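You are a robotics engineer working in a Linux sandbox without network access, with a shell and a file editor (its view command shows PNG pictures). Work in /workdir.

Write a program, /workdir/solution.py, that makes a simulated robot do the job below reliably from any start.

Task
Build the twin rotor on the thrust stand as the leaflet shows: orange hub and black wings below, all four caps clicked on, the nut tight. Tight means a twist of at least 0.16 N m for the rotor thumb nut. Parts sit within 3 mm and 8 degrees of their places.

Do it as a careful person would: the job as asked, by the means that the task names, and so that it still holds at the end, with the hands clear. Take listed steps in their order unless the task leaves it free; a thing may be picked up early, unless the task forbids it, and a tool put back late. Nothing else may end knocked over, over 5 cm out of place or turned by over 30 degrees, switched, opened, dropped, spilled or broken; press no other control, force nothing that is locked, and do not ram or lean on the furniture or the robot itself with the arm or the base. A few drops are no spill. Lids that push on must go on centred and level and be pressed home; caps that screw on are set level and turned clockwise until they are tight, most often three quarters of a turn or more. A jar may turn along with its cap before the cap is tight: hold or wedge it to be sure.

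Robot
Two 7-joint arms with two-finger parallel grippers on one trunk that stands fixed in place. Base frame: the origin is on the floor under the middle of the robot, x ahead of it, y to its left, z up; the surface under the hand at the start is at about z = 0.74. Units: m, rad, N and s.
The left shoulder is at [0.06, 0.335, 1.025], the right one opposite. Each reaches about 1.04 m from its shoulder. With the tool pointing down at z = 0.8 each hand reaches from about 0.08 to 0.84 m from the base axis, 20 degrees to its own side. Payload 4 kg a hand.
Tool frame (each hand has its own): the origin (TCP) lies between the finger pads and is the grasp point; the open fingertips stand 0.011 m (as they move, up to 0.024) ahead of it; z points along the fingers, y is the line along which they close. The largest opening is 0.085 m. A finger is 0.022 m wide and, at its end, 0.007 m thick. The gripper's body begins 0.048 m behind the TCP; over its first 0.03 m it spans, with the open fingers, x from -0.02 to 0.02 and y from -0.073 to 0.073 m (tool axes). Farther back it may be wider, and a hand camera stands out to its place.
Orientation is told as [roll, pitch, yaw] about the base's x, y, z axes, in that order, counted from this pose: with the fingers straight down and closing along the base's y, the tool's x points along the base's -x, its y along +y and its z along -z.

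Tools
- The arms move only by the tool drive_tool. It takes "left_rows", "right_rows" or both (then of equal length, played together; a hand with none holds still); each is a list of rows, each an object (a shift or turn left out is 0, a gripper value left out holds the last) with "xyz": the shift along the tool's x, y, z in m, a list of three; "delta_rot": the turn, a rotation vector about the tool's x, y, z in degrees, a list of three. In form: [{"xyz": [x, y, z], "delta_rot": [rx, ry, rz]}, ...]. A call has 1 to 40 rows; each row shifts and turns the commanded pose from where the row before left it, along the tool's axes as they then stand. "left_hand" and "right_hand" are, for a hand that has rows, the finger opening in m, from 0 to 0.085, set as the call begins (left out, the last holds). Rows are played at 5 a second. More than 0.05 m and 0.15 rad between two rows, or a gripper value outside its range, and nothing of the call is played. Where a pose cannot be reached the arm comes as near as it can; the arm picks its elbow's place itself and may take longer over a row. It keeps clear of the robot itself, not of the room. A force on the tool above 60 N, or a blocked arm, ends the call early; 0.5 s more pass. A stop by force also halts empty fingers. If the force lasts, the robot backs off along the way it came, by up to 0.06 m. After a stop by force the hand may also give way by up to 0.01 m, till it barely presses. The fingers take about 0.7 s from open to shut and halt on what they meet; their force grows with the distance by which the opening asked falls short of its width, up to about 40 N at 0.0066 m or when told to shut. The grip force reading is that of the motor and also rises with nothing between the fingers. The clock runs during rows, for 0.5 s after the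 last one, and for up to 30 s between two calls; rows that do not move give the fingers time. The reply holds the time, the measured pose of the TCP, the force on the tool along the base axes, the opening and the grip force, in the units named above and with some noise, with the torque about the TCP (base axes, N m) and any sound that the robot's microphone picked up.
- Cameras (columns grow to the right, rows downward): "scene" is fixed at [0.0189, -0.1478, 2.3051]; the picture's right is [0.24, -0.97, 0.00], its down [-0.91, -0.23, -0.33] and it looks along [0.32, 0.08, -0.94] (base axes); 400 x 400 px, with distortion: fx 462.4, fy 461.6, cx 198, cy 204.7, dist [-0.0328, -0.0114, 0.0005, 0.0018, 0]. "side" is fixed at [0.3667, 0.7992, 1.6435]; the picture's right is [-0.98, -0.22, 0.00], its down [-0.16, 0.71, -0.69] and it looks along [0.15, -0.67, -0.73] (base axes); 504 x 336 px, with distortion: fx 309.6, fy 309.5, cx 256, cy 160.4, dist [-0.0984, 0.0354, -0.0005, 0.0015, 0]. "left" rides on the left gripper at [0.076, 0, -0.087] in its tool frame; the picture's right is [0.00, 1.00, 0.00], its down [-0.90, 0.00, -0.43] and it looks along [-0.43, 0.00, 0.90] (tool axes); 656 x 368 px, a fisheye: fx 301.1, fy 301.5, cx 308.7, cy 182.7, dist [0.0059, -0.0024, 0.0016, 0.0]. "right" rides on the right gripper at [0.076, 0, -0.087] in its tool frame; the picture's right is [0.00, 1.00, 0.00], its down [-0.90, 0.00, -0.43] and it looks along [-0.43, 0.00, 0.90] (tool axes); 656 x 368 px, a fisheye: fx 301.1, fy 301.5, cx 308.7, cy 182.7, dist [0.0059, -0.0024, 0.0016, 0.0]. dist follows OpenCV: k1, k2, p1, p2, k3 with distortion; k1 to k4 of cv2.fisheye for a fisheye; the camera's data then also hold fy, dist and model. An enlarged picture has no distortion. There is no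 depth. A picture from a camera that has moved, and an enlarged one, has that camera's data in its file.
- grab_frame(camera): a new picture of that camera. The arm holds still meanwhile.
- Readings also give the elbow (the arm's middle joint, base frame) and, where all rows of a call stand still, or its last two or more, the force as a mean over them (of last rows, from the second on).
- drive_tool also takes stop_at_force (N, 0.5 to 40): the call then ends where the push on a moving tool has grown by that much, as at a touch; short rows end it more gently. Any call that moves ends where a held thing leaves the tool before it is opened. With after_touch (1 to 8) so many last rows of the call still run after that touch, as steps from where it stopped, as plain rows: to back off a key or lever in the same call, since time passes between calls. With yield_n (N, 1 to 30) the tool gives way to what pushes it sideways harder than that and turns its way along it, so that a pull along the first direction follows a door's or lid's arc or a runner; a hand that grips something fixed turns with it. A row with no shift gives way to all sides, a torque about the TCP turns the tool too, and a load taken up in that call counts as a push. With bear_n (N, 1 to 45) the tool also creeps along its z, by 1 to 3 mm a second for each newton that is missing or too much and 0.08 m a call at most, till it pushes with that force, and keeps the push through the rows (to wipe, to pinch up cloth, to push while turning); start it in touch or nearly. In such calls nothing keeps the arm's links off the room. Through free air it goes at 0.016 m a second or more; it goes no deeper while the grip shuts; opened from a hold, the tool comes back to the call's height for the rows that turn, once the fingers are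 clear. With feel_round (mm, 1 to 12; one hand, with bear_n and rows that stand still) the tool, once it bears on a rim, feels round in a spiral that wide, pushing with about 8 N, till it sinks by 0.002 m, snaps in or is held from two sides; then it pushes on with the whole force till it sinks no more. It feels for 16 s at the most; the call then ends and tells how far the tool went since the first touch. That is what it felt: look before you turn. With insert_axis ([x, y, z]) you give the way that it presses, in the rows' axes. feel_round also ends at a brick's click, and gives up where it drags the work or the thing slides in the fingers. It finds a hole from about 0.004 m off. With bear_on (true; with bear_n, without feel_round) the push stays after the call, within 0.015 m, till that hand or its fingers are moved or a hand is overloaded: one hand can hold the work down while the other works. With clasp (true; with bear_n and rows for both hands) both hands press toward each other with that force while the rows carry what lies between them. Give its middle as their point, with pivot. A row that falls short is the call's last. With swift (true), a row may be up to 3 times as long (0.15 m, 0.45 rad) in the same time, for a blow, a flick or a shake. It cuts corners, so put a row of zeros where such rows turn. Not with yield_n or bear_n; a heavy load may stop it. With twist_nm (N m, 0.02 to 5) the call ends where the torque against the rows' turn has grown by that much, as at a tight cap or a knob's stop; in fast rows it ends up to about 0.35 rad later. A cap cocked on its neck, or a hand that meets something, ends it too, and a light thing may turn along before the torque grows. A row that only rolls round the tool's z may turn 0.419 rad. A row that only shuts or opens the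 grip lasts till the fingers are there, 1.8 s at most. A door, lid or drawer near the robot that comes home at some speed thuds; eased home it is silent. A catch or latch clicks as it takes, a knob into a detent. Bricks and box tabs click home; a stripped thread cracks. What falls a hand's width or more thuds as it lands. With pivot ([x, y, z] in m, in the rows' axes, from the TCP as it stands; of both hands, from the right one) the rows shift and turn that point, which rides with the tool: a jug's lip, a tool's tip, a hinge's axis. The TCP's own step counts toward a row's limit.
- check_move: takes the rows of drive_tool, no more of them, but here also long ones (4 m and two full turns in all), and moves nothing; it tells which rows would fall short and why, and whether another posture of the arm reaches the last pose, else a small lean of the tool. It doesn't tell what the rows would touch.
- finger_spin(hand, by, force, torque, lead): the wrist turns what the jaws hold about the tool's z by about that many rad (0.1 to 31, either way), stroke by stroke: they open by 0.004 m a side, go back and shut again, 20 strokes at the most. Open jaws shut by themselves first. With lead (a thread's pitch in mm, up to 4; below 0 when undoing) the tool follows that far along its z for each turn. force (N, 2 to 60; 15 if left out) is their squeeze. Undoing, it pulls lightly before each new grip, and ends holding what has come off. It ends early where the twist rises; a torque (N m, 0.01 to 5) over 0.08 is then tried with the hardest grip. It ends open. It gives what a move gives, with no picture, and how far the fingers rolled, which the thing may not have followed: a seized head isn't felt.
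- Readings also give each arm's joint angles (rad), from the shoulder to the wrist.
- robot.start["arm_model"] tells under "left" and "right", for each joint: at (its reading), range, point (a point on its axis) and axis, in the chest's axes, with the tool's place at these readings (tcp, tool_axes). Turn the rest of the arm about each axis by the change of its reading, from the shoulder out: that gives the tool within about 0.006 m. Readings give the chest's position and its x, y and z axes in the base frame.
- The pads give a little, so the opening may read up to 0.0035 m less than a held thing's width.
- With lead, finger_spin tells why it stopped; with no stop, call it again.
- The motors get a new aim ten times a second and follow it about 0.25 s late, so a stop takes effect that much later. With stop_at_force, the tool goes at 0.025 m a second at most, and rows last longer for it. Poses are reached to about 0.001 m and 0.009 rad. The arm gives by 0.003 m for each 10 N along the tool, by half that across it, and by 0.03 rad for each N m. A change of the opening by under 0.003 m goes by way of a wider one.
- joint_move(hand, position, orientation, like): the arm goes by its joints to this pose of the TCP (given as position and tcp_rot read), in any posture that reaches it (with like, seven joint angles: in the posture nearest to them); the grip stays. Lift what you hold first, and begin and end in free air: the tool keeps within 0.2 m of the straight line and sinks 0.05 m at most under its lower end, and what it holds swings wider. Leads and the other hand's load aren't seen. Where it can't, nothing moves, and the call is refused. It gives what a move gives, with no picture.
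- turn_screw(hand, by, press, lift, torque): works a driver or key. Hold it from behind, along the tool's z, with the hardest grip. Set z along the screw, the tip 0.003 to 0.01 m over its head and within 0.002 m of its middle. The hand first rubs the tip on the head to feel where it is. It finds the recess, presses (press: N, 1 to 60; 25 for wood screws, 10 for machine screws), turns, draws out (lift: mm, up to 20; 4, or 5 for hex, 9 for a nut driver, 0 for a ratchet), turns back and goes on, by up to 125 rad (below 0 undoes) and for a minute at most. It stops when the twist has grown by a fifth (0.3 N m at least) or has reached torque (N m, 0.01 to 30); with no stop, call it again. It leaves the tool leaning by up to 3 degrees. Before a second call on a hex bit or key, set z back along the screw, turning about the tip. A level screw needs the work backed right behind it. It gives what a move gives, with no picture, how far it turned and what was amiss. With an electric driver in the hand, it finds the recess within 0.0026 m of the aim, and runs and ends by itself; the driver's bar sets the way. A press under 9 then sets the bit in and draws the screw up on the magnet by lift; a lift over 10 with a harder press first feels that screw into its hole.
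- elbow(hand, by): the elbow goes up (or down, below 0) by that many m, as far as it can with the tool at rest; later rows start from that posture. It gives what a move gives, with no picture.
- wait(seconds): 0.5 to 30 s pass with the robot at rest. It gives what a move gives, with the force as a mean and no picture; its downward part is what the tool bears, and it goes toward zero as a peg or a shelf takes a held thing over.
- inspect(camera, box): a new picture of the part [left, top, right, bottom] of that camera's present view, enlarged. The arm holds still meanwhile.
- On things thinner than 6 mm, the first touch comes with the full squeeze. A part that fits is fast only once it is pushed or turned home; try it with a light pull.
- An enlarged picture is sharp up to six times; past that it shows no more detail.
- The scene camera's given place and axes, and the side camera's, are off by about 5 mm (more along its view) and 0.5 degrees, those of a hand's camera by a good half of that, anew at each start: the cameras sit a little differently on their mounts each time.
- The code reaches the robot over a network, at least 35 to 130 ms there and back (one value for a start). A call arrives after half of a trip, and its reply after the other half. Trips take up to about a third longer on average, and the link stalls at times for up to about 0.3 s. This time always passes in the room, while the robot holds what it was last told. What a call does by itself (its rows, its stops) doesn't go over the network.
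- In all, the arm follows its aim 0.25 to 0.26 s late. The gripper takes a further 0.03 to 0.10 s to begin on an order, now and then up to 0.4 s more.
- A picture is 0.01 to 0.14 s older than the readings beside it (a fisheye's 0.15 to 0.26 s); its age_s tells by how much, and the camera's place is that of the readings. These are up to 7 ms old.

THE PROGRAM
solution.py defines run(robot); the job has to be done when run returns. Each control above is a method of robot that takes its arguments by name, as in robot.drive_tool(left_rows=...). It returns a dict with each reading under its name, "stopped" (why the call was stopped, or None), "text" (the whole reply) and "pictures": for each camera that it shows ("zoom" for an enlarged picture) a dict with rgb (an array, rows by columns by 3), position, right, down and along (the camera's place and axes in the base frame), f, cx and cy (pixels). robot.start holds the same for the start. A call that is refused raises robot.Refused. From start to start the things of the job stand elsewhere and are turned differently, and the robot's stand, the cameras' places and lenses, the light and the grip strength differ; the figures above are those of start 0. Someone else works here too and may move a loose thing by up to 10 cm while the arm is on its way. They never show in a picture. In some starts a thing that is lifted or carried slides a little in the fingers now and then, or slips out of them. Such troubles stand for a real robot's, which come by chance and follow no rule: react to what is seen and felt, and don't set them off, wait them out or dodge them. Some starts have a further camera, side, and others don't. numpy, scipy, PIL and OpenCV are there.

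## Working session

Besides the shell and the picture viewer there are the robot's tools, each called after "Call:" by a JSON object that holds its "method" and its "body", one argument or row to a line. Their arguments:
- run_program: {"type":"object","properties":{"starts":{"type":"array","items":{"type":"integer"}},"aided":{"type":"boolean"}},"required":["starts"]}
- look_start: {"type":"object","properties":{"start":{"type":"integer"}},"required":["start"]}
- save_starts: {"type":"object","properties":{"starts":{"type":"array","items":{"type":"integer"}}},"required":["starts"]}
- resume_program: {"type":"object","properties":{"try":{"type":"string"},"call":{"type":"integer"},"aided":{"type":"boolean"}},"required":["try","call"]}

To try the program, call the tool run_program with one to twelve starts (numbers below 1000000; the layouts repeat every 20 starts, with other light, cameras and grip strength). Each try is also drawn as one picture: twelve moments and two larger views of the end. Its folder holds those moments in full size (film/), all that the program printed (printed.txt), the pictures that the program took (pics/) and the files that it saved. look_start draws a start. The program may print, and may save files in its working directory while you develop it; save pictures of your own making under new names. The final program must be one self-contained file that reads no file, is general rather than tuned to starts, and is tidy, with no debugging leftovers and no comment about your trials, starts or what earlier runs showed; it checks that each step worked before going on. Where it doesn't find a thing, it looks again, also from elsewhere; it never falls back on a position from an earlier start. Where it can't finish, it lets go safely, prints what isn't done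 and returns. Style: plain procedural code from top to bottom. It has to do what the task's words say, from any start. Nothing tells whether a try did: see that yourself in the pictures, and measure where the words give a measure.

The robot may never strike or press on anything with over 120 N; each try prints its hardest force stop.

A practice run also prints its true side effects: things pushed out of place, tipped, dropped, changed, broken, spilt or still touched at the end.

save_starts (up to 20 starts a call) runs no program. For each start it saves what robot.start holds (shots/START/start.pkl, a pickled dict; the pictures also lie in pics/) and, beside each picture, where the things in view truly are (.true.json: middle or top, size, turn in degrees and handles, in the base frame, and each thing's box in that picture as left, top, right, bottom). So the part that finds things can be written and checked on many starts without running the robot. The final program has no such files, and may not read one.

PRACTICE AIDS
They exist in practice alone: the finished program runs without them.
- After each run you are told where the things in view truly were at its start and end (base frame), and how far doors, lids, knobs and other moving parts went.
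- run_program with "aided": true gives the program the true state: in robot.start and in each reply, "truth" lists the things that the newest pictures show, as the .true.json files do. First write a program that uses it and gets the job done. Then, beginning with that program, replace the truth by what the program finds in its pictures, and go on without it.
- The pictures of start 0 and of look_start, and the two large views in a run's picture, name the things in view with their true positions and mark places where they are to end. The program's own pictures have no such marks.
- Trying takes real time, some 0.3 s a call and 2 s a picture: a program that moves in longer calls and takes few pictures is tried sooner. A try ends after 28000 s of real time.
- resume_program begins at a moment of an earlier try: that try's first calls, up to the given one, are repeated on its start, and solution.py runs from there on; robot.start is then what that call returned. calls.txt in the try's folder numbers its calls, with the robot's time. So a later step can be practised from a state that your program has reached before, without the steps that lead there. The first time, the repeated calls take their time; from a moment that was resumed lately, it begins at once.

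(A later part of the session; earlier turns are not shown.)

```bash
cd /workdir && cat src/j_work*
```

```text
# ---------------------------------------------------------------- picking up

def ending_in(path, tool):
    """A path shifted and turned from its viewpoint on, so that it ends in a tool frame."""
    return np.vstack([path[:2], path[2:] + tool_pose(tool, path[-1, 5]) - path[-1]])


def grips_it(hand, part):
    return -3.5 * MM < arms[hand]["width"] - width_of(part) < 1.5 * MM


def check_grip(hand):
    if not grips_it(hand, arms[hand]["load"]["part"]):
        raise Setback(f"the fingers are {arms[hand]['width'] / MM:.1f} mm apart")


def look_closely(robot, plan):
    """Goes to the viewpoint of a part and measures where it lies; a wing is seen twice."""
    hand, part, path = plan["hand"], plan["part"], plan["fetch"]
    kind, pictures = part["kind"], []
    if "wing" in kind:
        set_out(robot, hand, path, 2, opening=0.085)
        pictures.append(portrait(robot, hand, kind, part["place"]))
    set_out(robot, hand, path, 3, opening=plan["opening"], first=2 * len(pictures))
    pictures.append(portrait(robot, hand, kind, part["place"]))
    model, screens, fits = SHAPES[kind], screens_near(part), []
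    guesses, sigma = [part["place"]], [1, 1, 0.3, 0, 0, 2]
    if not tip_of(part):
        shifts = part["place"] @ grid((8, 2), (8, 2), 0, 0, 0, 0)
        guesses += list(best_places(model, shifts, pictures, 2 * MM, screens))
        sigma = looseness(kind)
    for guess in guesses:
        place, _ = fit(model, guess, pictures, sigma, screens, spans=(4, 2.5, 1.5, 1, 0.6, 0.6),
                       pivot=frame(*guess[:3, 3], yaw=heading(guess)))
        fits.append(fit(model, place, pictures[-1:], np.zeros(6), screens, spans=(0.6,)))
    place, share = max(fits, key=lambda result: result[1])
    detail("   seen", fmt(place), np.round([s for _, s in fits], 2), "moved", fmt(inverse(part["place"]) @ place))  # dev
    if share < 0.6 or gap(place, part["place"]) > 0.008:
        world["things"] = without(part, world["things"])
        raise Setback("it isn't where it was")
    part["place"] = unrolled(place) if "wing" in kind else place


def pick_up(robot, plan):
    """Picks a part up; the arm's load then tells its frame in the tool's."""
    hand, part = plan["hand"], plan["part"]
    arm = arms[hand]
    look_closely(robot, plan)
    path = ending_in(plan["fetch"], part["place"] @ plan["grasp"])
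    keep_way(hand, path)
    world["things"] = without(part, world["things"])
    travel(robot, hand, np.vstack([between(path[2:4], 0.005), between(path[3:], 0.003)]),
           rest=1, stop_at_force=7)
    drive(robot, hand, [], rest=3, opening=0.0)
    detail("   shut", "%.1f" % (arm["width"] * 1000), arm["force"], DEV["reply"][hand + "_grip_force"], fmt(inverse(tool_frame(path[-1])) @ arm["tool"]))  # dev
    if not grips_it(hand, part):
        drive(robot, hand, [], rest=3, opening=plan["opening"])
        raise Setback("the fingers didn't get it")
    held = inverse(arm["tool"]) @ part["place"] @ plan["picked"]
    if "wing" in part["kind"]:
        held = unrolled(held, np.array([0.0, 1.0, 0.0]))
    held[1, 3] = 0.0
    arm["load"] = {"part": part, "held": held}
    withdraw(robot, hand)
    check_grip(hand)


# ---------------------------------------------------------------- measuring before a part goes on

def outline_shift(model, first, second, picture, screens):
    """How far the edges of a shape in a picture are apart for two frames of it."""
    points, normals = visible_edges(model, second, picture, screens)
    shifts = pixels(picture, carried(second, points)) - pixels(picture, carried(first, points))
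    return np.sqrt(np.mean((shifts * normals).sum(1) ** 2)) * pixel_size(picture, second)


def measure_held(picture, load):
    """Measures a part in the fingers; tells whether it has slid there."""
    kind, tool = load["part"]["kind"], picture["tool"]
    model, expected = SHAPES[kind], tool @ load["held"]
    screens = screens_of(thing for thing in world["things"] if thing.get("mounted"))
    twist = 3 if PERIOD[kind] else 0
    if PERIOD[kind] and "wing" not in kind:
        expected = best_places(model, expected @ grid(0, 0, 0, 0, 0, (15, 1.5)), [picture], MM)[0]
    across = heading(tool @ frame(yaw=np.pi / 2))
    pads = frame(*(tool @ [0, 0, 0.012, 1])[:3], yaw=across - np.pi / 2)
    place, share = fit(model, expected, [picture], [0.25, 0.3, 0.25, 0.2, 0.2, twist], screens,
                       pivot=pads, spans=(1.5, 1, 0.6, 0.5))
    slides = pads @ grid((9, 1.5), 0, (9, 1.5), 0, (15, 3), 0) @ inverse(pads) @ expected
    fits = [fit(model, guess, [picture], [2, 0.3, 4, 0.5, 6, twist], screens, prior=expected,
                pivot=pads, spans=(1.5, 1, 0.6, 0.5, 0.5, 0.5))
            for guess in [place, *best_places(model, slides, [picture], 1.5 * MM, screens, 3)]]
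    slid, slid_share = max(
        fits, key=lambda result: result[1] - 10 * np.linalg.norm((result[0] - place)[:, 3]))
    detail("   held", fmt(inverse(tool @ load["held"]) @ place), "%.2f" % share, "slid", fmt(inverse(tool @ load["held"]) @ slid), "%.2f" % slid_share, "shift %.2f" % (1000 * outline_shift(model, place, slid, picture, screens)))  # dev
    if max(share, slid_share) < 0.4:
        raise Setback("it doesn't show in the fingers as it should")
    has_slid = (slid_share > share + 0.15
                and outline_shift(model, place, slid, picture, screens) > 0.55 * MM)
    load["held"] = inverse(picture["reading"]) @ (slid if has_slid else place)
    return has_slid


def measure_hub(picture, hub, screens=()):
    """Measures how far a hub has turned on the shaft."""
    model, screens = SHAPES[hub["kind"]], screens_near(hub) + list(screens)
    place = hub["place"].copy()
    place[:2, 3] = world["stand"][:2, 3]
    place = best_places(model, place @ grid(0, 0, 0, 0, 0, (18, 1.5)), [picture], MM, screens)[0]
    place, share = fit(model, place, [picture], [0.3, 0.3, 0.05, 0, 0, 2], screens,
                       spans=(1.5, 1, 0.6, 0.5))
    detail("   hub", fmt(inverse(world["stand"]) @ place), "%.2f" % share, "%.0f" % evidence(model, place, [picture], screens))  # dev
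    turn = abs(wrap(heading(place) - heading(hub["place"])))
    if share > 0.55 and evidence(model, place, [picture], screens) > 5 + turn / DEG:
        turn_hub(hub, place)


# ---------------------------------------------------------------- putting on and putting down

# Sideways shifts (mm) with which a part is tried again where it doesn't go on.
NUDGES = [(0, 0), (0, 0), (0.9, 0), (-0.9, 0), (0, 0.9), (0, -0.9), (2, 0), (-2, 0)]
# How far above its seat the nut comes to rest on the thread, and the thread's pitch (mm).
THREAD, PITCH = 8 * MM, 1.25


def load_frame(hand):
    return arms[hand]["tool"] @ arms[hand]["load"]["held"]


def height_over(hand, seat):
    return load_frame(hand)[2, 3] - seat[2, 3]


def pose_over(hand, seat, height):
    """The tool's pose that has its load at a height over a seat."""
    return shifted(tool_pose(seat @ inverse(arms[hand]["load"]["held"]), arms[hand]["aim"][5]),
                   dz=height)


def lower(robot, hand, seat, stages, force):
    """Lowers the load through stages of (height over its seat, step) till it meets a force."""
    poses = [arms[hand]["aim"]]
    for height, step in stages:
        goal = pose_over(hand, seat, height)
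        if goal[2] < poses[-1][2]:
            poses += list(between([poses[-1], goal], step)[1:])
    reply = drive(robot, hand, poses[1:], rest=1, stop_at_force=force)
    detail("   lower to %.1f:" % (stages[-1][0] * 1000), fmt(inverse(seat) @ load_frame(hand)), arms[hand]["force"], "STOP" if reply["stopped"] else "", sounds(reply))  # dev
    return reply


def slide_on(robot, hand, seat, rim):
    """Slides the load down its shaft or pin, slowly past each edge; returns the last reply.

    Returns None if the load sticks on the way, or if it meets no seat.
    """
    narrow = rim - 0.022 if rim > 0.03 else rim - 0.004
    stages = [(rim + 0.002, 0.002), (narrow, 0.0012), (0.004, 0.005 if rim > 0.03 else 0.002),
              (-0.003, 0.0015)]
    for count, (x, y) in enumerate(NUDGES):
        nudged = seat @ frame(x * MM, y * MM)
        if count:
            travel(robot, hand, [pose_over(hand, nudged, height_over(hand, seat) + 0.004)], rest=1)
        reply = lower(robot, hand, nudged, stages, 10)
        check_grip(hand)
        bears = reply["stopped"] or arms[hand]["force"][2] > 1.5
        if height_over(hand, seat) < -0.0025 and not bears:
            break
        if height_over(hand, seat) < min(0.005, rim / 2):
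            return reply
    return None


def bring_path(hand, goal, seat):
    """The path on which the load, as it is held, comes to a seat, and what that takes."""
    load = arms[hand]["load"]
    part, held = load["part"], load["held"][None]
    paths = place_paths(hand, seat @ inverse(held), goal)
    cost = path_costs(hand, paths, part["kind"], held, width_of(part) + 0.008, world["things"],
                      slack=0.0015)
    return paths[0], cost[0]


def line_up(robot, plan):
    """Measures the load, and the hub that it goes on, and brings it plumb above its seat."""
    hand, goal = plan["hand"], plan["goal"]
    kind, load, base = goal["kind"], arms[hand]["load"], named(goal["base"], world["things"])
    check_grip(hand)
    if "hub" in goal["base"]:
        picture = snap(robot, hand, (load_frame(hand) + base["place"])[:3, 3] / 2, 0.07)
        has_slid = measure_held(picture, load)
        measure_hub(picture, base, [(SHAPES[kind]["solids"], load_frame(hand))])
    else:
        has_slid = measure_held(portrait(robot, hand, kind, load_frame(hand)), load)
    seat = base["place"] @ goal["local"] @ plan["placed"]
    if has_slid and np.isinf(bring_path(hand, goal, seat)[1]):
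        raise Setback("it has slid too far in the fingers")
    plan["bring"] = ending_in(plan["bring"], frame(z=0.002) @ seat @ inverse(load["held"]))
    keep_way(hand, plan["bring"])
    travel(robot, hand, plan["bring"][2:4], rest=1, step=0.012)


def take_up_again(robot, hand, seat):
    """Follows a part that has left the fingers over its seat, and grips it there."""
    opening = width_of(arms[hand]["load"]["part"]) + 0.008
    drive(robot, hand, [], rest=3, opening=opening)
    reply = lower(robot, hand, seat, [(0.001, 0.004)], 7)
    drive(robot, hand, [], rest=3, opening=opening if reply["stopped"] else 0.0)
    check_grip(hand)
    return reply


def thread_on(robot, plan):
    """Brings the load down its shaft or pin as far as it slides; returns the last reply."""
    hand, goal = plan["hand"], plan["goal"]
    base, short = named(goal["base"], world["things"]), THREAD * (goal["kind"] == "nut")
    landing = goal["local"] @ plan["placed"] @ frame(z=short)
    try:
        set_out(robot, hand, plan["bring"], 3)
        for _ in range(2):
            line_up(robot, plan)
            if reply := slide_on(robot, hand, base["place"] @ landing, goal["rim"] - short):
                return reply
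            travel(robot, hand, plan["bring"][3:1:-1], rest=3, step=0.012)
    except Setback:
        if grips_it(hand, plan["part"]) or gap(load_frame(hand), base["place"] @ landing) > 0.004:
            raise
        return take_up_again(robot, hand, base["place"] @ landing)
    raise Setback("it doesn't go on")


def click_on(robot, hand, seat, reply):
    """Presses a cap until it snaps onto its pin."""
    for force in (20, 35):
        if "snap" not in reply["text"]:
            reply = lower(robot, hand, seat, [(-0.0006 * force, 0.001)], force)
    if "snap" not in reply["text"] and height_over(hand, seat) > 0.0005:
        raise Setback("it doesn't click on")


def spin(robot, hand, by):
    """Turns the nut; returns how far the fingers rolled and whether it then bore the full twist."""
    arm = arms[hand]
    wrist = arm["joints"][6]
    lead = np.sign(by) * PITCH
    reply = note(robot.finger_spin(hand=hand, by=by, force=15, torque=0.3, lead=lead))
    restart_aim(hand, arm["aim"][5] + SIDE[hand] * (wrist - arm["joints"][6]))
    detail("   spin", fmt(load_frame(hand)), arm["force"], arm["width"], reply["stopped"], [k for k in reply if not re.match("left|right|chest", k)], "\n      " + extra(reply))  # dev
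    return abs(reply["fingers rolled"]), "rose to the torque asked for" in reply["text"]


def screw_on(robot, hand):
    """Spins the nut down until it is tight and turns no more; backs it off if it binds early."""
    start, turned = arms[hand]["aim"], 0.0
    for _ in range(10):
        rolled, bears = spin(robot, hand, 31)
        turned += rolled
        if bears and rolled < 0.2:
            if turned / (2 * np.pi) * PITCH * MM > THREAD / 2:
                travel(robot, hand, [start], rest=1)
                return True
            turned -= spin(robot, hand, -turned - 2)[0]
    return False


def off_square(hub_kind, angle):
    return wrap(angle - heading(named(hub_kind, finished_rotor())["place"]), np.pi)


def askew(hub):
    """By what angle a hub is turned from its place."""
    return off_square(hub["kind"], heading(hub["place"]))


def swing(wing):
    """By what angle about the shaft the middle of a wing is off its place."""
    x, y, _ = centre_of(wing["kind"], wing["place"]) - world["stand"][:3, 3]
    return off_square(wing["base"], np.arctan2(y, x))


def straighten(robot, hub, tolerance):
    """Nudges a rotor to its place, with the fingers astride a wing; tells whether it moved it."""
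    wings = sorted(riders(hub)[:2], key=lambda wing: -abs(swing(wing)))
    turn = -np.angle(sum(np.exp(2j * swing(wing)) for wing in wings)) / 2
    if abs(turn) < tolerance:
        return False
    opening, play, options = 0.036, 1.75 * DEG, []
    swung = about_shaft(np.linspace(0, turn + np.sign(turn) * play, 5))
    for rank, wing in enumerate(wings):
        level = frame(*wing["place"][:3, 3], yaw=heading(wing["place"]))
        for hand in HANDS:
            for camera in ("low", "high"):
                tools = swung @ level @ grip_frame(opening, 0, 0, 0.14, -0.008, camera)
                arc = tool_pose(tools, wound(hand, tools[2])[5])
                above = shifted(arc[0], dz=0.04)
                path = np.vstack([ready(hand, above), aloft(hand, above), above, arc])
                swept = tool_frame(along_paths(path[None], 4))
                cost = strain(hand, path[None]) + hand_crowding(swept, opening, apart_from(hub))
                options.append((cost[0] + 2 * rank, hand, path))
    for cost, hand, path in sorted(options, key=lambda option: option[0]):
        if np.isfinite(cost) and in_reach(robot, hand, path):
            log("   straighten", hub["kind"], "%.1f" % (turn / DEG), hand, "%.1f" % cost, path[3].round(3))  # dev
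            set_out(robot, hand, path[:4], 3, opening=opening)
            travel(robot, hand, path[3:4], rest=1, step=0.005, stop_at_force=5)
            drive(robot, hand, path[4:], rest=3, step=0.002, stop_at_force=5)
            drive(robot, hand, [], rest=3, opening=opening + 0.014)
            drive(robot, hand, [shifted(arms[hand]["aim"], dz=0.04)], step=0.012)
            arms[hand]["way"] = []
            turn_hub(hub, hub["place"] @ frame(yaw=turn))
            park(robot, hand)
            return True
    return False


def square_hub(robot, hand, hub, local):
    """Turns a hub back to its place by the part that has just gone on its pin."""
    turn = -askew(hub)
    if 3 * DEG < abs(turn) < 15 * DEG:
        turn_hub(hub, hub["place"] @ frame(yaw=turn))
        seat = hub["place"] @ local
        drive(robot, hand, [pose_over(hand, seat, height_over(hand, seat))], rest=2, step=0.002)
        detail("   squared by %.1f" % (turn / DEG))  # dev


def let_go(robot, hand, place, **marks):
    """Takes the push off the load, opens the fingers and notes where the part now is."""
    arm = arms[hand]
    part = arm["load"]["part"]
    if arm["force"][2] > 3:
        drive(robot, hand, [shifted(arm["aim"], dz=arm["tool"][2, 3] - arm["aim"][2])], rest=1)
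    if arm["width"] < width_of(part) + 0.004:
        drive(robot, hand, [], rest=3, opening=width_of(part) + 0.008)
    part.update(place=place, **marks)
    world["things"].append(part)
    arm["load"] = None


def shows_in_place(robot, hand, part):
    """Whether a picture shows a part on its seat; it also tells how its hub is turned."""
    kind = part["kind"]
    picture = snap(robot, hand, part["place"][:3, 3] + [0, 0, 0.01], 0.07)
    if "hub" in kind or "hub" in part["base"]:
        measure_hub(picture, part if "hub" in kind else named(part["base"], world["things"]))
    sigma = [0.5, 0.5, 3, 0, 3 * ("wing" in kind), 3 * (PERIOD[kind] > 0)]
    place, share = fit(SHAPES[kind], part["place"], [picture], sigma, screens_near(part))
    detail("   after", fmt(inverse(part["place"]) @ place), "%.2f" % share)  # dev
    return share > 0.4 and abs(place[2, 3] - part["place"][2, 3]) < 0.003


def check_seated(robot, hand, part, viewpoint):
    """Looks at a part that has been put on, and from high above if that leaves a doubt."""
    rise = shifted(arms[hand]["aim"], dz=viewpoint[2] - arms[hand]["aim"][2])
    travel(robot, hand, [rise, viewpoint], rest=3, step=0.012)
    if shows_in_place(robot, hand, part):
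        return
    withdraw(robot, hand)
    point = carried(part["place"], np.array([[0, 0, 0.01]]))[0]
    for pose in view_poses(hand, point, 0.3, 0.0, SIDE[hand] * np.array([100, 190, 250]) * DEG):
        drive(robot, hand, [pose], rest=3, opening=0.085)
        if shows_in_place(robot, hand, part):
            return
    world["things"] = without(part, world["things"])
    raise Setback("it doesn't show in its place")


def put_on(robot, plan):
    """Puts the load on its shaft or pin, makes it fast and checks that it sits there."""
    hand, goal = plan["hand"], plan["goal"]
    kind, base = goal["kind"], named(goal["base"], world["things"])
    local = goal["local"] @ plan["placed"]
    reply = thread_on(robot, plan)
    if kind == "cap":
        click_on(robot, hand, base["place"] @ local, reply)
    if kind == "nut" and not screw_on(robot, hand):
        print("Not done: the nut doesn't come tight")
    if "hub" in goal["base"]:
        square_hub(robot, hand, base, local)
    let_go(robot, hand, base["place"] @ local, mounted=True, base=goal["base"])
    path = plan["bring"]
    check_seated(robot, hand, plan["part"],
                 path[2] if "hub" in goal["base"] else shifted(path[4], dz=0.035))


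def lay_flat(robot, hand):
    """Lowers the root of a wing that stands on its tip; it swivels between the loosened fingers."""
    arm, shares = arms[hand], np.linspace(0, 1, 25)[1:]
    tip, pads = load_frame(hand) @ frame(0.15, 0, 0.006), np.array([[0.014, 0, 0.003]])
    wings = tip @ frame(pitch=shares * (7 * DEG - lean(tip))) @ inverse(tip) @ load_frame(hand)
    poses = np.tile(arm["aim"], (len(shares), 1))
    poses[:, 3:5] *= 1 - shares[:, None]
    poses[:, :3] += (carried(wings, pads)
                     - carried(tool_frame(poses) @ arm["load"]["held"], pads))[:, 0]
    reply = drive(robot, hand, poses, rest=1, opening=arm["width"] - 0.002, stop_at_force=8)
    detail("   laid flat", arm["force"], arm["width"], DEV["reply"][hand + "_grip_force"], extra(reply))  # dev
    arm["load"]["held"] = inverse(arm["tool"]) @ wings[-1]
    arm["way"] = between([shifted(arm["aim"], dz=0.15), arm["aim"]], 0.012)


def put_down(robot, hand, seat, path):
    """Sets the load down on the table."""
    set_out(robot, hand, path, 3)
    lower(robot, hand, seat, [(0.008, 0.004), (-0.008, 0.0015)], 4)
    check_grip(hand)
    if "wing" in arms[hand]["load"]["part"]["kind"] and 30 * DEG < lean(seat) < 60 * DEG:
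        lay_flat(robot, hand)
    let_go(robot, hand, load_frame(hand))


def unload(robot, hand):
    """Sets down what a hand still holds after a setback, the way it lay before."""
    arm = arms[hand]
    if not arm["load"] or not grips_it(hand, arm["load"]["part"]):
        arm["load"] = None
        return
    kind, tip = arm["load"]["part"]["kind"], tip_of(arm["load"]["part"])
    for spot in free_seats(arm["load"]["part"], tip):
        goal = table_goal(kind, spot, tip)
        for seat in spot @ likenesses(kind)[::1 if PERIOD[kind] else 3] @ goal["landing"]:
            path, cost = bring_path(hand, goal, seat)
            if cost < 3 and in_reach(robot, hand, path):
                put_down(robot, hand, seat, path)
                return


# ---------------------------------------------------------------- the job

def choose_plan(robot, failures):
    """The easiest way to go on that the arms can follow; ways that have failed count as harder.

    Where there is none, the parts are forgotten, so that the next look examines them closely.
    """
    options = next_plans(steps_done())
    options.sort(key=lambda plan: plan["cost"] + 0.6 * failures.count((plan["hand"], plan["grip"])))
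    for plan in options[:12]:
        if all(in_reach(robot, plan["hand"], plan[path]) for path in ("fetch", "bring")):
            return plan
        detail("   not in reach", describe(plan), DEV["check"])  # dev
    for part in loose(still_wanted()[0], world["things"]):
        world["things"] = without(part, world["things"])
    raise Setback("no way to it is found")


def clear_hands(robot):
    """Draws both hands back, empties and parks them."""
    for hand in HANDS:
        withdraw(robot, hand)
        unload(robot, hand)
        park(robot, hand)


def look_round(robot):
    """Takes stock with the hands clear, and straightens the rotors: finely once both are built."""
    tolerance = (8 if "cap" in still_wanted() else 0.6) * DEG
    clear_hands(robot)
    take_stock(robot)
    for _ in range(4):
        if not any([straighten(robot, hub, tolerance) for hub in hubs_on()]):
            break
        take_stock(robot)


def carry_out(robot, plan):
    hand, goal, part = plan["hand"], plan["goal"], plan["part"]
    was_tipped = tip_of(part)
    pick_up(robot, plan)
    if goal["base"] == "table":
        put_down(robot, hand, goal["seat"] @ plan["placed"], plan["bring"])
    else:
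        put_on(robot, plan)
    park(robot, hand)
    if was_tipped and not examine(robot, part):
        raise Setback("it doesn't lie where it was put")


def do_step(robot, look_first):
    """Puts on the next part, looking round again after each setback; tells whether it is on."""
    index, failures, plan = steps_done(), [], None
    look_first = look_first or STEPS[index][0] == "panel"
    for _ in range(24):
        try:
            plan = None
            if look_first:
                look_round(robot)
            look_first = False
            plan = choose_plan(robot, failures)
            log(plan["goal"]["kind"], describe(plan))  # dev
            carry_out(robot, plan)
        except (Setback, robot.Refused) as setback:
            print(f"{STEPS[index][0]}: {setback}")
            log("   SETBACK", setback)  # dev
            failures.append(plan and (plan["hand"], plan["grip"]))
            look_first = True
        if steps_done() > index or failures.count(None) > 2:
            break
    return steps_done() > index, look_first


def build(robot, look_first=True):
    worked = True
    while worked and steps_done() < len(STEPS):
        checkpoint(steps_done())  # dev
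        worked, look_first = do_step(robot, look_first)
    for _ in range(3):
        try:
            clear_hands(robot)
            break
        except (Setback, robot.Refused) as setback:
            print(f"clearing the hands: {setback}")
    if steps_done() < len(STEPS):
        print("Not done:", ", ".join(kind for kind, _, _ in STEPS[steps_done():]))


def run(robot):
    wake(robot)
    build(robot)
```

Call:
{"method": "run_program", "body": {
  "starts": [23,32,36,38,20,21,26,39]
}}

```text
start 23: the program ran to its end; ended at 1396 s after 521 calls; force stops 0; side effects: none; picture: runs/030_start23/film.png
truly, at the start (base frame, m): ring motor middle [0.347, 0.134, 0.75], turned 104.0 degrees; orange rotor hub middle [0.457, 0.247, 0.757], turned 88.0 degrees; black rotor wing middle [0.604, 0.284, 0.751], turned 121.0 degrees; black rotor wing middle [0.464, 0.493, 0.744], turned 159.0 degrees; spacer sleeve middle [0.457, 0.011, 0.75], turned -14.0 degrees; ring motor middle [0.48, 0.134, 0.75], turned 80.0 degrees; blue rotor hub middle [0.432, -0.32, 0.757], turned -30.0 degrees; white rotor wing middle [0.714, -0.052, 0.744], turned 98.0 degrees; white rotor wing middle [0.755, -0.296, 0.744], turned -134.0 degrees; solar panel middle [0.63, -0.114, 0.748], turned 1.0 degrees; pin cap middle [0.729, 0.092, 0.747], turned -137.0 degrees; pin cap middle [0.685, 0.406, 0.747], turned 92.0 degrees; pin cap middle [0.486, 0.056, 0.747], turned -86.0 degrees; pin cap middle [0.425, -0.2, 0.747], turned 90.0 degrees; rotor thumb nut middle [0.354, -0.214, 0.748], turned 30.0 degrees; wing rest middle [0.585, -0.255, 0.745], turned -90.0 degrees
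truly, at the end (base frame, m): ring motor middle [0.555, 0.02, 0.864], turned 109.0 degrees; orange rotor hub middle [0.555, 0.02, 0.817], turned 88.0 degrees; black rotor wing middle [0.556, 0.121, 0.811], turned 90.0 degrees; black rotor wing middle [0.554, -0.08, 0.811], turned -90.0 degrees; spacer sleeve middle [0.555, 0.02, 0.844], turned 4.0 degrees; ring motor middle [0.555, 0.02, 0.79], turned 80.0 degrees; blue rotor hub middle [0.555, 0.02, 0.891], turned 0.0 degrees; white rotor wing middle [0.656, 0.022, 0.885], turned 2.0 degrees; white rotor wing middle [0.455, 0.022, 0.883], turned 178.0 degrees; solar panel middle [0.555, 0.02, 0.916], turned 0.0 degrees; pin cap middle [0.554, -0.01, 0.825], turned -121.0 degrees; pin cap middle [0.526, 0.02, 0.901], turned 89.0 degrees; pin cap middle [0.556, 0.05, 0.825], turned -116.0 degrees; pin cap middle [0.585, 0.02, 0.899], turned 88.0 degrees; rotor thumb nut middle [0.555, 0.02, 0.933], turned 30.0 degrees
steps 15 sim 1396 s, real 1893 s, 122 pictures

start 32: the program ran to its end; ended at 1307 s after 473 calls; force stops 0; side effects: none; picture: runs/030_start32/film.png
truly, at the start (base frame, m): ring motor middle [0.666, 0.03, 0.75], turned 48.0 degrees; orange rotor hub middle [0.464, 0.235, 0.757], turned 41.0 degrees; black rotor wing middle [0.493, 0.377, 0.746], turned 118.0 degrees; black rotor wing middle [0.373, 0.331, 0.744], turned 87.0 degrees; spacer sleeve middle [0.486, 0.124, 0.75], turned 110.0 degrees; ring motor middle [0.518, -0.064, 0.75], turned -82.0 degrees; blue rotor hub middle [0.729, -0.08, 0.757], turned 5.0 degrees; white rotor wing middle [0.581, -0.182, 0.749], turned -64.0 degrees; white rotor wing middle [0.594, -0.413, 0.744], turned -105.0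 degrees; solar panel middle [0.417, 0.04, 0.748], turned 175.0 degrees; pin cap middle [0.64, 0.46, 0.747], turned 128.0 degrees; pin cap middle [0.382, 0.2, 0.747], turned -109.0 degrees; pin cap middle [0.746, -0.131, 0.747], turned 125.0 degrees; pin cap middle [0.449, -0.349, 0.747], turned 131.0 degrees; rotor thumb nut middle [0.638, 0.156, 0.748], turned -30.0 degrees
truly, at the end (base frame, m): ring motor middle [0.555, 0.07, 0.79], turned 47.0 degrees; orange rotor hub middle [0.555, 0.07, 0.817], turned 92.0 degrees; black rotor wing middle [0.553, 0.171, 0.811], turned 90.0 degrees; black rotor wing middle [0.556, -0.031, 0.811], turned -90.0 degrees; spacer sleeve middle [0.555, 0.07, 0.844], turned 168.0 degrees; ring motor middle [0.555, 0.07, 0.864], turned -83.0 degrees; blue rotor hub middle [0.555, 0.07, 0.891], turned -1.0 degrees; white rotor wing middle [0.454, 0.069, 0.885], turned -179.0 degrees; white rotor wing middle [0.655, 0.07, 0.885], turned 0.0 degrees; solar panel middle [0.555, 0.07, 0.916], turned 179.0 degrees; pin cap middle [0.554, 0.1, 0.825], turned 54.0 degrees; pin cap middle [0.556, 0.04, 0.825], turned -108.0 degrees; pin cap middle [0.585, 0.07, 0.899], turned 130.0 degrees; rotor thumb nut middle [0.555, 0.07, 0.933], turned -21.0 degrees; wing rest middle [0.585, 0.345, 0.745], turned 90.0 degrees
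steps 15 sim 1307 s, real 1843 s, 113 pictures

start 36: the program ran to its end; ended at 1147 s after 486 calls; force stops 0; side effects: none; picture: runs/030_start36/film.png
truly, at the start (base frame, m): ring motor middle [0.584, 0.235, 0.75], turned -150.0 degrees; orange rotor hub middle [0.432, 0.278, 0.757], turned -86.0 degrees; black rotor wing middle [0.52, 0.415, 0.744], turned 86.0 degrees; black rotor wing middle [0.734, 0.507, 0.744], turned 82.0 degrees; spacer sleeve middle [0.532, -0.012, 0.75], turned 150.0 degrees; ring motor middle [0.67, 0.253, 0.75], turned -87.0 degrees; blue rotor hub middle [0.484, -0.131, 0.757], turned 94.0 degrees; white rotor wing middle [0.682, 0.053, 0.744], turned -114.0 degrees; white rotor wing middle [0.541, -0.341, 0.744], turned 174.0 degrees; solar panel middle [0.82, -0.019, 0.748], turned -138.0 degrees; pin cap middle [0.497, 0.542, 0.747], turned 4.0 degrees; pin cap middle [0.52, 0.149, 0.747], turned 180.0 degrees; pin cap middle [0.555, -0.255, 0.747], turned -115.0 degrees; pin cap middle [0.731, -0.097, 0.747], turned 15.0 degrees; rotor thumb nut middle [0.825, -0.141, 0.748], turned 82.0 degrees
truly, at the end (base frame, m): ring motor middle [0.605, 0.12, 0.79], turned -149.0 degrees; orange rotor hub middle [0.605, 0.121, 0.817], turned -88.0 degrees; black rotor wing middle [0.604, 0.221, 0.811], turned 90.0 degrees; black rotor wing middle [0.607, 0.02, 0.811], turned -89.0 degrees; spacer sleeve middle [0.605, 0.12, 0.844], turned 165.0 degrees; ring motor middle [0.605, 0.12, 0.864], turned -89.0 degrees; blue rotor hub middle [0.605, 0.12, 0.891], turned 178.0 degrees; white rotor wing middle [0.505, 0.121, 0.884], turned 180.0 degrees; white rotor wing middle [0.541, -0.341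, 0.744], turned 174.0 degrees; solar panel middle [0.82, -0.019, 0.748], turned -138.0 degrees; pin cap middle [0.497, 0.542, 0.747], turned 4.0 degrees; pin cap middle [0.604, 0.151, 0.825], turned 77.0 degrees; pin cap middle [0.555, -0.255, 0.747], turned -115.0 degrees; rotor thumb nut middle [0.447, 0.029, 0.748], turned 89.0 degrees; wing rest middle [0.635, 0.395, 0.745], turned 90.0 degrees
orange hub: it doesn't go on
white wing: it isn't where it was
white wing: no way to it is found
white wing: no way to it is found
white wing: no way to it is found
Not done: white wing, cap, cap, panel, nut
steps 10 sim 1146 s, real 1694 s, 117 pictures

start 38: the program did not end by itself; ended at 845 s after 356 calls; force stops 0; side effects: none; picture: runs/030_start38/film.png
truly, at the start (base frame, m): ring motor middle [0.634, 0.082, 0.75], turned -116.0 degrees; orange rotor hub middle [0.387, 0.104, 0.757], turned -158.0 degrees; black rotor wing middle [0.629, -0.045, 0.744], turned -15.0 degrees; black rotor wing middle [0.609, 0.454, 0.75], turned -38.0 degrees; spacer sleeve middle [0.559, 0.262, 0.75], turned 115.0 degrees; ring motor middle [0.364, -0.374, 0.75], turned -160.0 degrees; blue rotor hub middle [0.479, -0.208, 0.757], turned 95.0 degrees; white rotor wing middle [0.7, -0.279, 0.744], turned 15.0 degrees; white rotor wing middle [0.445, -0.038, 0.744], turned -33.0 degrees; solar panel middle [0.787, -0.148, 0.748], turned 48.0 degrees; pin cap middle [0.679, 0.024, 0.747], turned 72.0 degrees; pin cap middle [0.367, 0.179, 0.747], turned -53.0 degrees; pin cap middle [0.524, -0.375, 0.747], turned 119.0 degrees; pin cap middle [0.572, -0.371, 0.747], turned -13.0 degrees; rotor thumb nut middle [0.504, 0.192, 0.748], turned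 6.0 degrees
truly, at the end (base frame, m): ring motor middle [0.555, 0.07, 0.864], turned -112.0 degrees; orange rotor hub middle [0.555, 0.07, 0.817], turned -91.0 degrees; black rotor wing middle [0.553, -0.03, 0.811], turned -91.0 degrees; black rotor wing middle [0.559, 0.171, 0.811], turned 88.0 degrees; spacer sleeve middle [0.555, 0.07, 0.844], turned 115.0 degrees; ring motor middle [0.555, 0.07, 0.79], turned -160.0 degrees; blue rotor hub middle [0.555, 0.07, 0.891], turned 180.0 degrees; white rotor wing middle [0.751, -0.03, 0.744], turned 45.0 degrees; white rotor wing middle [0.455, 0.07, 0.881], turned -180.0 degrees; solar panel middle [0.787, -0.148, 0.748], turned 48.0 degrees; pin cap middle [0.554, 0.04, 0.825], turned -51.0 degrees; pin cap middle [0.524, -0.375, 0.747], turned 119.0 degrees; pin cap middle [0.572, -0.371, 0.747], turned -13.0 degrees; rotor thumb nut middle [0.504, 0.192, 0.748], turned 6.0 degrees; wing rest middle [0.583, 0.39, 0.745], turned 99.0 degrees
motor: stopped in row 10 (right hand): the held thing left the tool
white wing: it isn't where it was

start 20: the program ran to its end; ended at 1561 s after 576 calls; force stops 0; side effects: none; picture: runs/030_start20/film.png
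truly, at the start (base frame, m): ring motor middle [0.381, -0.043, 0.75], turned 1.0 degrees; orange rotor hub middle [0.617, 0.228, 0.757], turned 19.0 degrees; black rotor wing middle [0.385, 0.061, 0.744], turned 1.0 degrees; black rotor wing middle [0.483, 0.388, 0.746], turned 78.0 degrees; spacer sleeve middle [0.477, -0.071, 0.75], turned 12.0 degrees; ring motor middle [0.479, 0.124, 0.75], turned 113.0 degrees; blue rotor hub middle [0.614, -0.453, 0.757], turned 102.0 degrees; white rotor wing middle [0.443, -0.418, 0.744], turned -115.0 degrees; white rotor wing middle [0.79, -0.266, 0.744], turned -71.0 degrees; solar panel middle [0.757, 0.003, 0.748], turned -19.0 degrees; pin cap middle [0.56, 0.419, 0.747], turned 77.0 degrees; pin cap middle [0.362, 0.119, 0.747], turned -121.0 degrees; pin cap middle [0.334, -0.174, 0.747], turned 17.0 degrees; pin cap middle [0.476, -0.017, 0.747], turned -136.0 degrees; rotor thumb nut middle [0.648, 0.033, 0.748], turned -130.0 degrees; wing rest middle [0.47, 0.249, 0.745], turned 78.0 degrees
truly, at the end (base frame, m): ring motor middle [0.555, 0.02, 0.864], turned 2.0 degrees; orange rotor hub middle [0.555, 0.02, 0.817], turned 88.0 degrees; black rotor wing middle [0.554, -0.081, 0.811], turned -90.0 degrees; black rotor wing middle [0.556, 0.121, 0.811], turned 90.0 degrees; spacer sleeve middle [0.555, 0.02, 0.844], turned 28.0 degrees; ring motor middle [0.555, 0.02, 0.79], turned 112.0 degrees; blue rotor hub middle [0.555, 0.02, 0.891], turned -179.0 degrees; white rotor wing middle [0.655, 0.021, 0.885], turned 0.0 degrees; white rotor wing middle [0.454, 0.02, 0.885], turned 180.0 degrees; solar panel middle [0.555, 0.021, 0.916], turned 0.0 degrees; pin cap middle [0.585, 0.021, 0.899], turned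 78.0 degrees; pin cap middle [0.556, 0.05, 0.825], turned -46.0 degrees; pin cap middle [0.525, 0.02, 0.899], turned 17.0 degrees; pin cap middle [0.554, -0.01, 0.825], turned -47.0 degrees; rotor thumb nut middle [0.555, 0.02, 0.933], turned -132.0 degrees
cap: the fingers didn't get it
steps 15 sim 1561 s, real 2172 s, 140 pictures

start 21: the program ran to its end; ended at 1095 s after 400 calls; force stops 0; side effects: none; picture: runs/030_start21/film.png
truly, at the start (base frame, m): ring motor middle [0.55, -0.002, 0.75], turned 149.0 degrees; orange rotor hub middle [0.29, 0.247, 0.757], turned 37.0 degrees; black rotor wing middle [0.478, 0.475, 0.744], turned -75.0 degrees; black rotor wing middle [0.575, 0.4, 0.744], turned 99.0 degrees; spacer sleeve middle [0.48, 0.168, 0.75], turned 140.0 degrees; ring motor middle [0.371, -0.275, 0.75], turned -89.0 degrees; blue rotor hub middle [0.474, -0.409, 0.757], turned -35.0 degrees; white rotor wing middle [0.656, -0.281, 0.744], turned -53.0 degrees; white rotor wing middle [0.248, -0.207, 0.744], turned -73.0 degrees; solar panel middle [0.649, -0.1, 0.748], turned -61.0 degrees; pin cap middle [0.342, 0.119, 0.747], turned 18.0 degrees; pin cap middle [0.265, 0.352, 0.747], turned -111.0 degrees; pin cap middle [0.461, -0.114, 0.747], turned 0.0 degrees; pin cap middle [0.269, -0.407, 0.747], turned -61.0 degrees; rotor thumb nut middle [0.585, 0.112, 0.748], turned -107.0 degrees; wing rest middle [0.485, -0.255, 0.745], turned -90.0 degrees
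truly, at the end (base frame, m): ring motor middle [0.455, 0.02, 0.79], turned 150.0 degrees; orange rotor hub middle [0.455, 0.02, 0.817], turned 91.0 degrees; black rotor wing middle [0.457, -0.08, 0.811], turned -89.0 degrees; black rotor wing middle [0.454, 0.121, 0.811], turned 90.0 degrees; spacer sleeve middle [0.455, 0.02, 0.844], turned 162.0 degrees; ring motor middle [0.455, 0.02, 0.864], turned -86.0 degrees; blue rotor hub middle [0.455, 0.02, 0.891], turned 0.0 degrees; white rotor wing middle [0.556, 0.022, 0.885], turned 2.0 degrees; white rotor wing middle [0.355, 0.02, 0.885], turned 180.0 degrees; solar panel middle [0.455, 0.02, 0.916], turned -90.0 degrees; pin cap middle [0.456, -0.01, 0.825], turned 16.0 degrees; pin cap middle [0.425, 0.02, 0.899], turned 72.0 degrees; pin cap middle [0.454, 0.05, 0.825], turned 60.0 degrees; pin cap middle [0.485, 0.021, 0.899], turned -47.0 degrees; rotor thumb nut middle [0.455, 0.02, 0.933], turned -105.0 degrees; wing rest middle [0.485, 0.295, 0.745], turned 90.0 degrees
steps 15 sim 1095 s, real 1596 s, 90 pictures

start 26: the program ran to its end; ended at 1306 s after 465 calls; force stops 0; side effects: none; picture: runs/030_start26/film.png
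truly, at the start (base frame, m): ring motor middle [0.387, -0.246, 0.75], turned 159.0 degrees; orange rotor hub middle [0.407, 0.114, 0.757], turned -10.0 degrees; black rotor wing middle [0.402, 0.431, 0.744], turned -146.0 degrees; black rotor wing middle [0.531, 0.234, 0.748], turned -102.0 degrees; spacer sleeve middle [0.462, -0.129, 0.75], turned -108.0 degrees; ring motor middle [0.475, -0.186, 0.75], turned 16.0 degrees; blue rotor hub middle [0.354, -0.39, 0.757], turned -77.0 degrees; white rotor wing middle [0.606, -0.209, 0.746], turned -96.0 degrees; white rotor wing middle [0.713, -0.066, 0.744], turned 79.0 degrees; solar panel middle [0.823, -0.103, 0.748], turned 78.0 degrees; pin cap middle [0.61, 0.163, 0.747], turned 122.0 degrees; pin cap middle [0.379, 0.028, 0.747], turned -81.0 degrees; pin cap middle [0.461, -0.262, 0.747], turned -6.0 degrees; pin cap middle [0.69, -0.175, 0.747], turned 21.0 degrees; rotor thumb nut middle [0.389, -0.028, 0.748], turned 42.0 degrees
truly, at the end (base frame, m): ring motor middle [0.555, -0.03, 0.864], turned 159.0 degrees; orange rotor hub middle [0.555, -0.03, 0.817], turned 90.0 degrees; black rotor wing middle [0.555, -0.13, 0.811], turned -90.0 degrees; black rotor wing middle [0.555, 0.07, 0.811], turned 90.0 degrees; spacer sleeve middle [0.555, -0.03, 0.844], turned -109.0 degrees; ring motor middle [0.555, -0.03, 0.79], turned 16.0 degrees; blue rotor hub middle [0.555, -0.03, 0.891], turned 179.0 degrees; white rotor wing middle [0.454, -0.029, 0.885], turned 179.0 degrees; white rotor wing middle [0.655, -0.031, 0.885], turned 0.0 degrees; solar panel middle [0.555, -0.03, 0.916], turned 90.0 degrees; pin cap middle [0.555, 0.0, 0.825], turned 138.0 degrees; pin cap middle [0.555, -0.06, 0.825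], turned -97.0 degrees; pin cap middle [0.585, -0.03, 0.899], turned -7.0 degrees; rotor thumb nut middle [0.555, -0.03, 0.933], turned 44.0 degrees; wing rest middle [0.556, 0.294, 0.745], turned 80.0 degrees
white wing: it isn't where it was
white wing: it isn't where it was
steps 15 sim 1306 s, real 1824 s, 114 pictures

start 39: the program ran to its end; ended at 1666 s after 616 calls; force stops 0; side effects: none; picture: runs/030_start39/film.png
truly, at the start (base frame, m): ring motor middle [0.563, 0.137, 0.75], turned 94.0 degrees; orange rotor hub middle [0.566, 0.381, 0.757], turned 119.0 degrees; black rotor wing middle [0.358, 0.402, 0.751], turned 85.0 degrees; black rotor wing middle [0.435, 0.253, 0.744], turned -7.0 degrees; spacer sleeve middle [0.571, 0.303, 0.75], turned 21.0 degrees; ring motor middle [0.347, 0.115, 0.75], turned 117.0 degrees; blue rotor hub middle [0.337, -0.003, 0.757], turned -44.0 degrees; white rotor wing middle [0.517, -0.182, 0.746], turned 168.0 degrees; white rotor wing middle [0.403, -0.18, 0.751], turned 82.0 degrees; solar panel middle [0.719, 0.093, 0.748], turned 48.0 degrees; pin cap middle [0.57, 0.227, 0.747], turned -136.0 degrees; pin cap middle [0.256, 0.193, 0.747], turned -128.0 degrees; pin cap middle [0.301, -0.193, 0.747], turned -25.0 degrees; pin cap middle [0.235, -0.299, 0.747], turned -44.0 degrees; rotor thumb nut middle [0.444, -0.349, 0.748], turned 35.0 degrees; wing rest middle [0.458, -0.141, 0.745], turned -98.0 degrees
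truly, at the end (base frame, m): ring motor middle [0.455, 0.12, 0.864], turned 78.0 degrees; orange rotor hub middle [0.455, 0.12, 0.817], turned 91.0 degrees; black rotor wing middle [0.456, 0.019, 0.811], turned -90.0 degrees; black rotor wing middle [0.455, 0.22, 0.811], turned 89.0 degrees; spacer sleeve middle [0.455, 0.12, 0.844], turned -9.0 degrees; ring motor middle [0.455, 0.12, 0.79], turned 118.0 degrees; blue rotor hub middle [0.455, 0.12, 0.891], turned 1.0 degrees; white rotor wing middle [0.355, 0.12, 0.885], turned 180.0 degrees; white rotor wing middle [0.556, 0.121, 0.885], turned 0.0 degrees; solar panel middle [0.455, 0.12, 0.916], turned 1.0 degrees; pin cap middle [0.454, 0.15, 0.825], turned 180.0 degrees; pin cap middle [0.456, 0.09, 0.825], turned -141.0 degrees; pin cap middle [0.485, 0.121, 0.899], turned -16.0 degrees; pin cap middle [0.425, 0.12, 0.899], turned 93.0 degrees; rotor thumb nut middle [0.455, 0.12, 0.933], turned -152.0 degrees; wing rest middle [0.388, 0.384, 0.745], turned 85.0 degrees
motor: it isn't where it was
nut: stopped in row 13 (right hand): the held thing left the tool
nut: stopped in row 8 (right hand): the held thing left the tool
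steps 15 sim 1666 s, real 2384 s, 165 pictures
```

```bash
cd /workdir; tail -30 runs/030_start38/printed.txt; tail -30 runs/030_start38/detail.txt; tail -5 runs/030_start38/calls.txt; ls runs/030_start38
```

```text
motor: stopped in row 10 (right hand): the held thing left the tool
white wing: it isn't where it was
[653/778 c269 #64]    shut 43.8 [ 1.4 -0.5  0.2] 21.7 [2.0 -0.4 -1.0 | -0.1 0.3 0.1]
[662/798 c272 #65]    held [-0.6 0.4 -0.1 | 0.0 0.0 -0.0] 0.95 slid [-1.0 0.4 -0.3 | 0.0 0.9 -0.0] 0.96 shift 0.06
[673/821 c275 #65]    lower to -3.0: [-0.3 0.2 -0.2 | -0.0 0.2 -0.2] [-0.1  0.8  2.8]  
[677/826 c278 #66]    after [-0.4 0.0 -0.7 | -0.0 -0.0 0.0] 0.90
[683/831 c280 #66] checkpoint 8
[683/832 c282 #66] blue hub right tilt -15 grip 25 cost 2.6 from [478.2 -208.2 740.0 | 0.0 0.0 94.8] to stand
[689/837 c284 #67]    seen [479.0 -208.7 739.9 | -0.0 0.0 94.7] [0.92 0.92] moved [-0.6 -0.7 -0.1 | -0.0 0.0 -0.0]
[695/844 c286 #67]    shut 22.0 [0.2 0.5 0.5] 21.9 [0.3 -0.2 -0.2 | 0.1 -0.0 -0.1]
[703/859 c289 #68]    held [-0.0 0.3 -0.1 | -0.0 -0.0 0.0] 0.85 slid [0.2 0.3 -0.8 | -0.0 -0.3 0.1] 0.88 shift 0.11
[713/872 c291 #68]    lower to -3.0: [-0.4 -0.1 -0.2 | 0.1 0.1 -0.0] [-0.6 -2.   3. ]  
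[716/878 c294 #69]    hub [0.3 -0.1 134.0 | -0.0 -0.0 180.0] 0.82 95
[716/878 c294 #69]    after [0.1 0.0 -1.0 | -0.0 -0.0 0.0] 0.89
[722/884 c296 #69] checkpoint 9
[722/888 c298 #69] white wing right tilt -15 grip 6 cost 3.9 from [384.8 0.9 739.7 | 0.0 2.7 -33.2] to blue hub
[732/905 c302 #71]    seen [385.2 0.7 739.4 | 0.9 1.8 -33.2] [0.99 0.99] moved [0.5 0.1 -0.3 | 0.9 -0.9 0.1]
[738/912 c304 #71]    shut 16.0 [ 0.6 -1.1 -0.4] 22.2 [0.2 -0.3 0.4 | -0.1 0.3 -0.1]
[750/932 c307 #72]    held [0.2 0.2 0.1 | 0.0 -0.0 -0.5] 0.89 slid [-0.1 0.3 1.2 | 0.0 1.0 -0.5] 0.93 shift 0.14
[750/932 c307 #72]    hub [0.1 -0.3 134.0 | -0.0 -0.0 -179.9] 0.87 88
[758/949 c309 #72]    lower to -3.0: [-0.3 -0.3 0.7 | 0.0 0.3 -0.3] [-1.6 -0.6  4.2]  
[762/959 c313 #73]    hub [-0.1 -0.4 134.0 | -0.0 -0.0 -179.8] 0.84 56
[762/959 c313 #73]    after [0.0 0.1 -0.2 | -0.0 1.7 0.2] 1.00
[768/963 c315 #73] checkpoint 10
[768/964 c317 #73] white wing right tilt -25 grip 10 cost 5.0 from [700.4 -79.9 739.0 | 0.2 -0.1 44.8] to blue hub
[775/973 c321 #75]    seen [700.7 -79.5 739.9 | -0.3 2.0 44.7] [0.51 0.51] moved [0.5 0.1 0.9 | -0.6 2.1 -0.0]
[775/973 c321 #75]    SETBACK it isn't where it was
[819/1033 c347 #85]    rotor orange hub was -2.0 turned by -0.1 [0.05 0.05 0.16 0.82 0.14 0.28]
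[819/1034 c347 #85]    swings [-1.9, -1.3]
[819/1035 c347 #85]    rotor blue hub was 0.2 turned by 0.8 [0.16 0.23 0.14 0.15 0.13 0.24 0.77 0.21 0.18 0.22 0.19 0.18]
[819/1036 c347 #85]    swings [0.5]
[819/1043 c347 #85] leaflet 0.68 [747. 382.]; rest 0.98 [ 584. -206.]; rest 0.95 [583. 390.]; white wing 0.89 [700. -80.]; cap 0.97 [ 570. -371.]; cap 0.93 [ 523. -376.]; panel 0.78 [ 787. -148.]; nut 0.85 [504. 192.]
352 839.1 s drive_tool
353 839.2 s inspect
354 841.3 s drive_tool
355 841.4 s inspect
356 844.8 s drive_tool
aim.txt
calls.txt
detail.txt
film
film.png
pics
printed.txt
replies.txt
s001.pkl
s002.pkl
s003.pkl
s004.pkl
s005.pkl
s006.pkl
s007.pkl
s008.pkl
s009.pkl
s010.pkl
s011.pkl
s012.pkl
s013.pkl
s014.pkl
s015.pkl
s016.pkl
s017.pkl
s018.pkl
s019.pkl
s020.pkl
s021.pkl
s022.pkl
s023.pkl
s024.pkl
s025.pkl
s026.pkl
s027.pkl
s028.pkl
s029.pkl
s030.pkl
s031.pkl
s032.pkl
s033.pkl
s034.pkl
s035.pkl
s036.pkl
s037.pkl
s038.pkl
s039.pkl
s040.pkl
s041.pkl
s042.pkl
s043.pkl
s044.pkl
s045.pkl
s046.pkl
s047.pkl
s048.pkl
s049.pkl
s050.pkl
s051.pkl
s052.pkl
s053.pkl
s054.pkl
s055.pkl
s056.pkl
s057.pkl
s058.pkl
s059.pkl
s060.pkl
s061.pkl
s062.pkl
s063.pkl
s064.pkl
s065.pkl
s066.pkl
s067.pkl
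s068.pkl
s069.pkl
s070.pkl
s071.pkl
s072.pkl
s073.pkl
s074.pkl
s075.pkl
s076.pkl
s077.pkl
s078.pkl
s079.pkl
s080.pkl
s081.pkl
s082.pkl
s083.pkl
s084.pkl
s085.pkl
s086.pkl
s087.pkl
s088.pkl
s089.pkl
solution.py
state00.pkl
state01.pkl
state02.pkl
state03.pkl
state04.pkl
state05.pkl
state06.pkl
state07.pkl
state08.pkl
state09.pkl
state10.pkl
```

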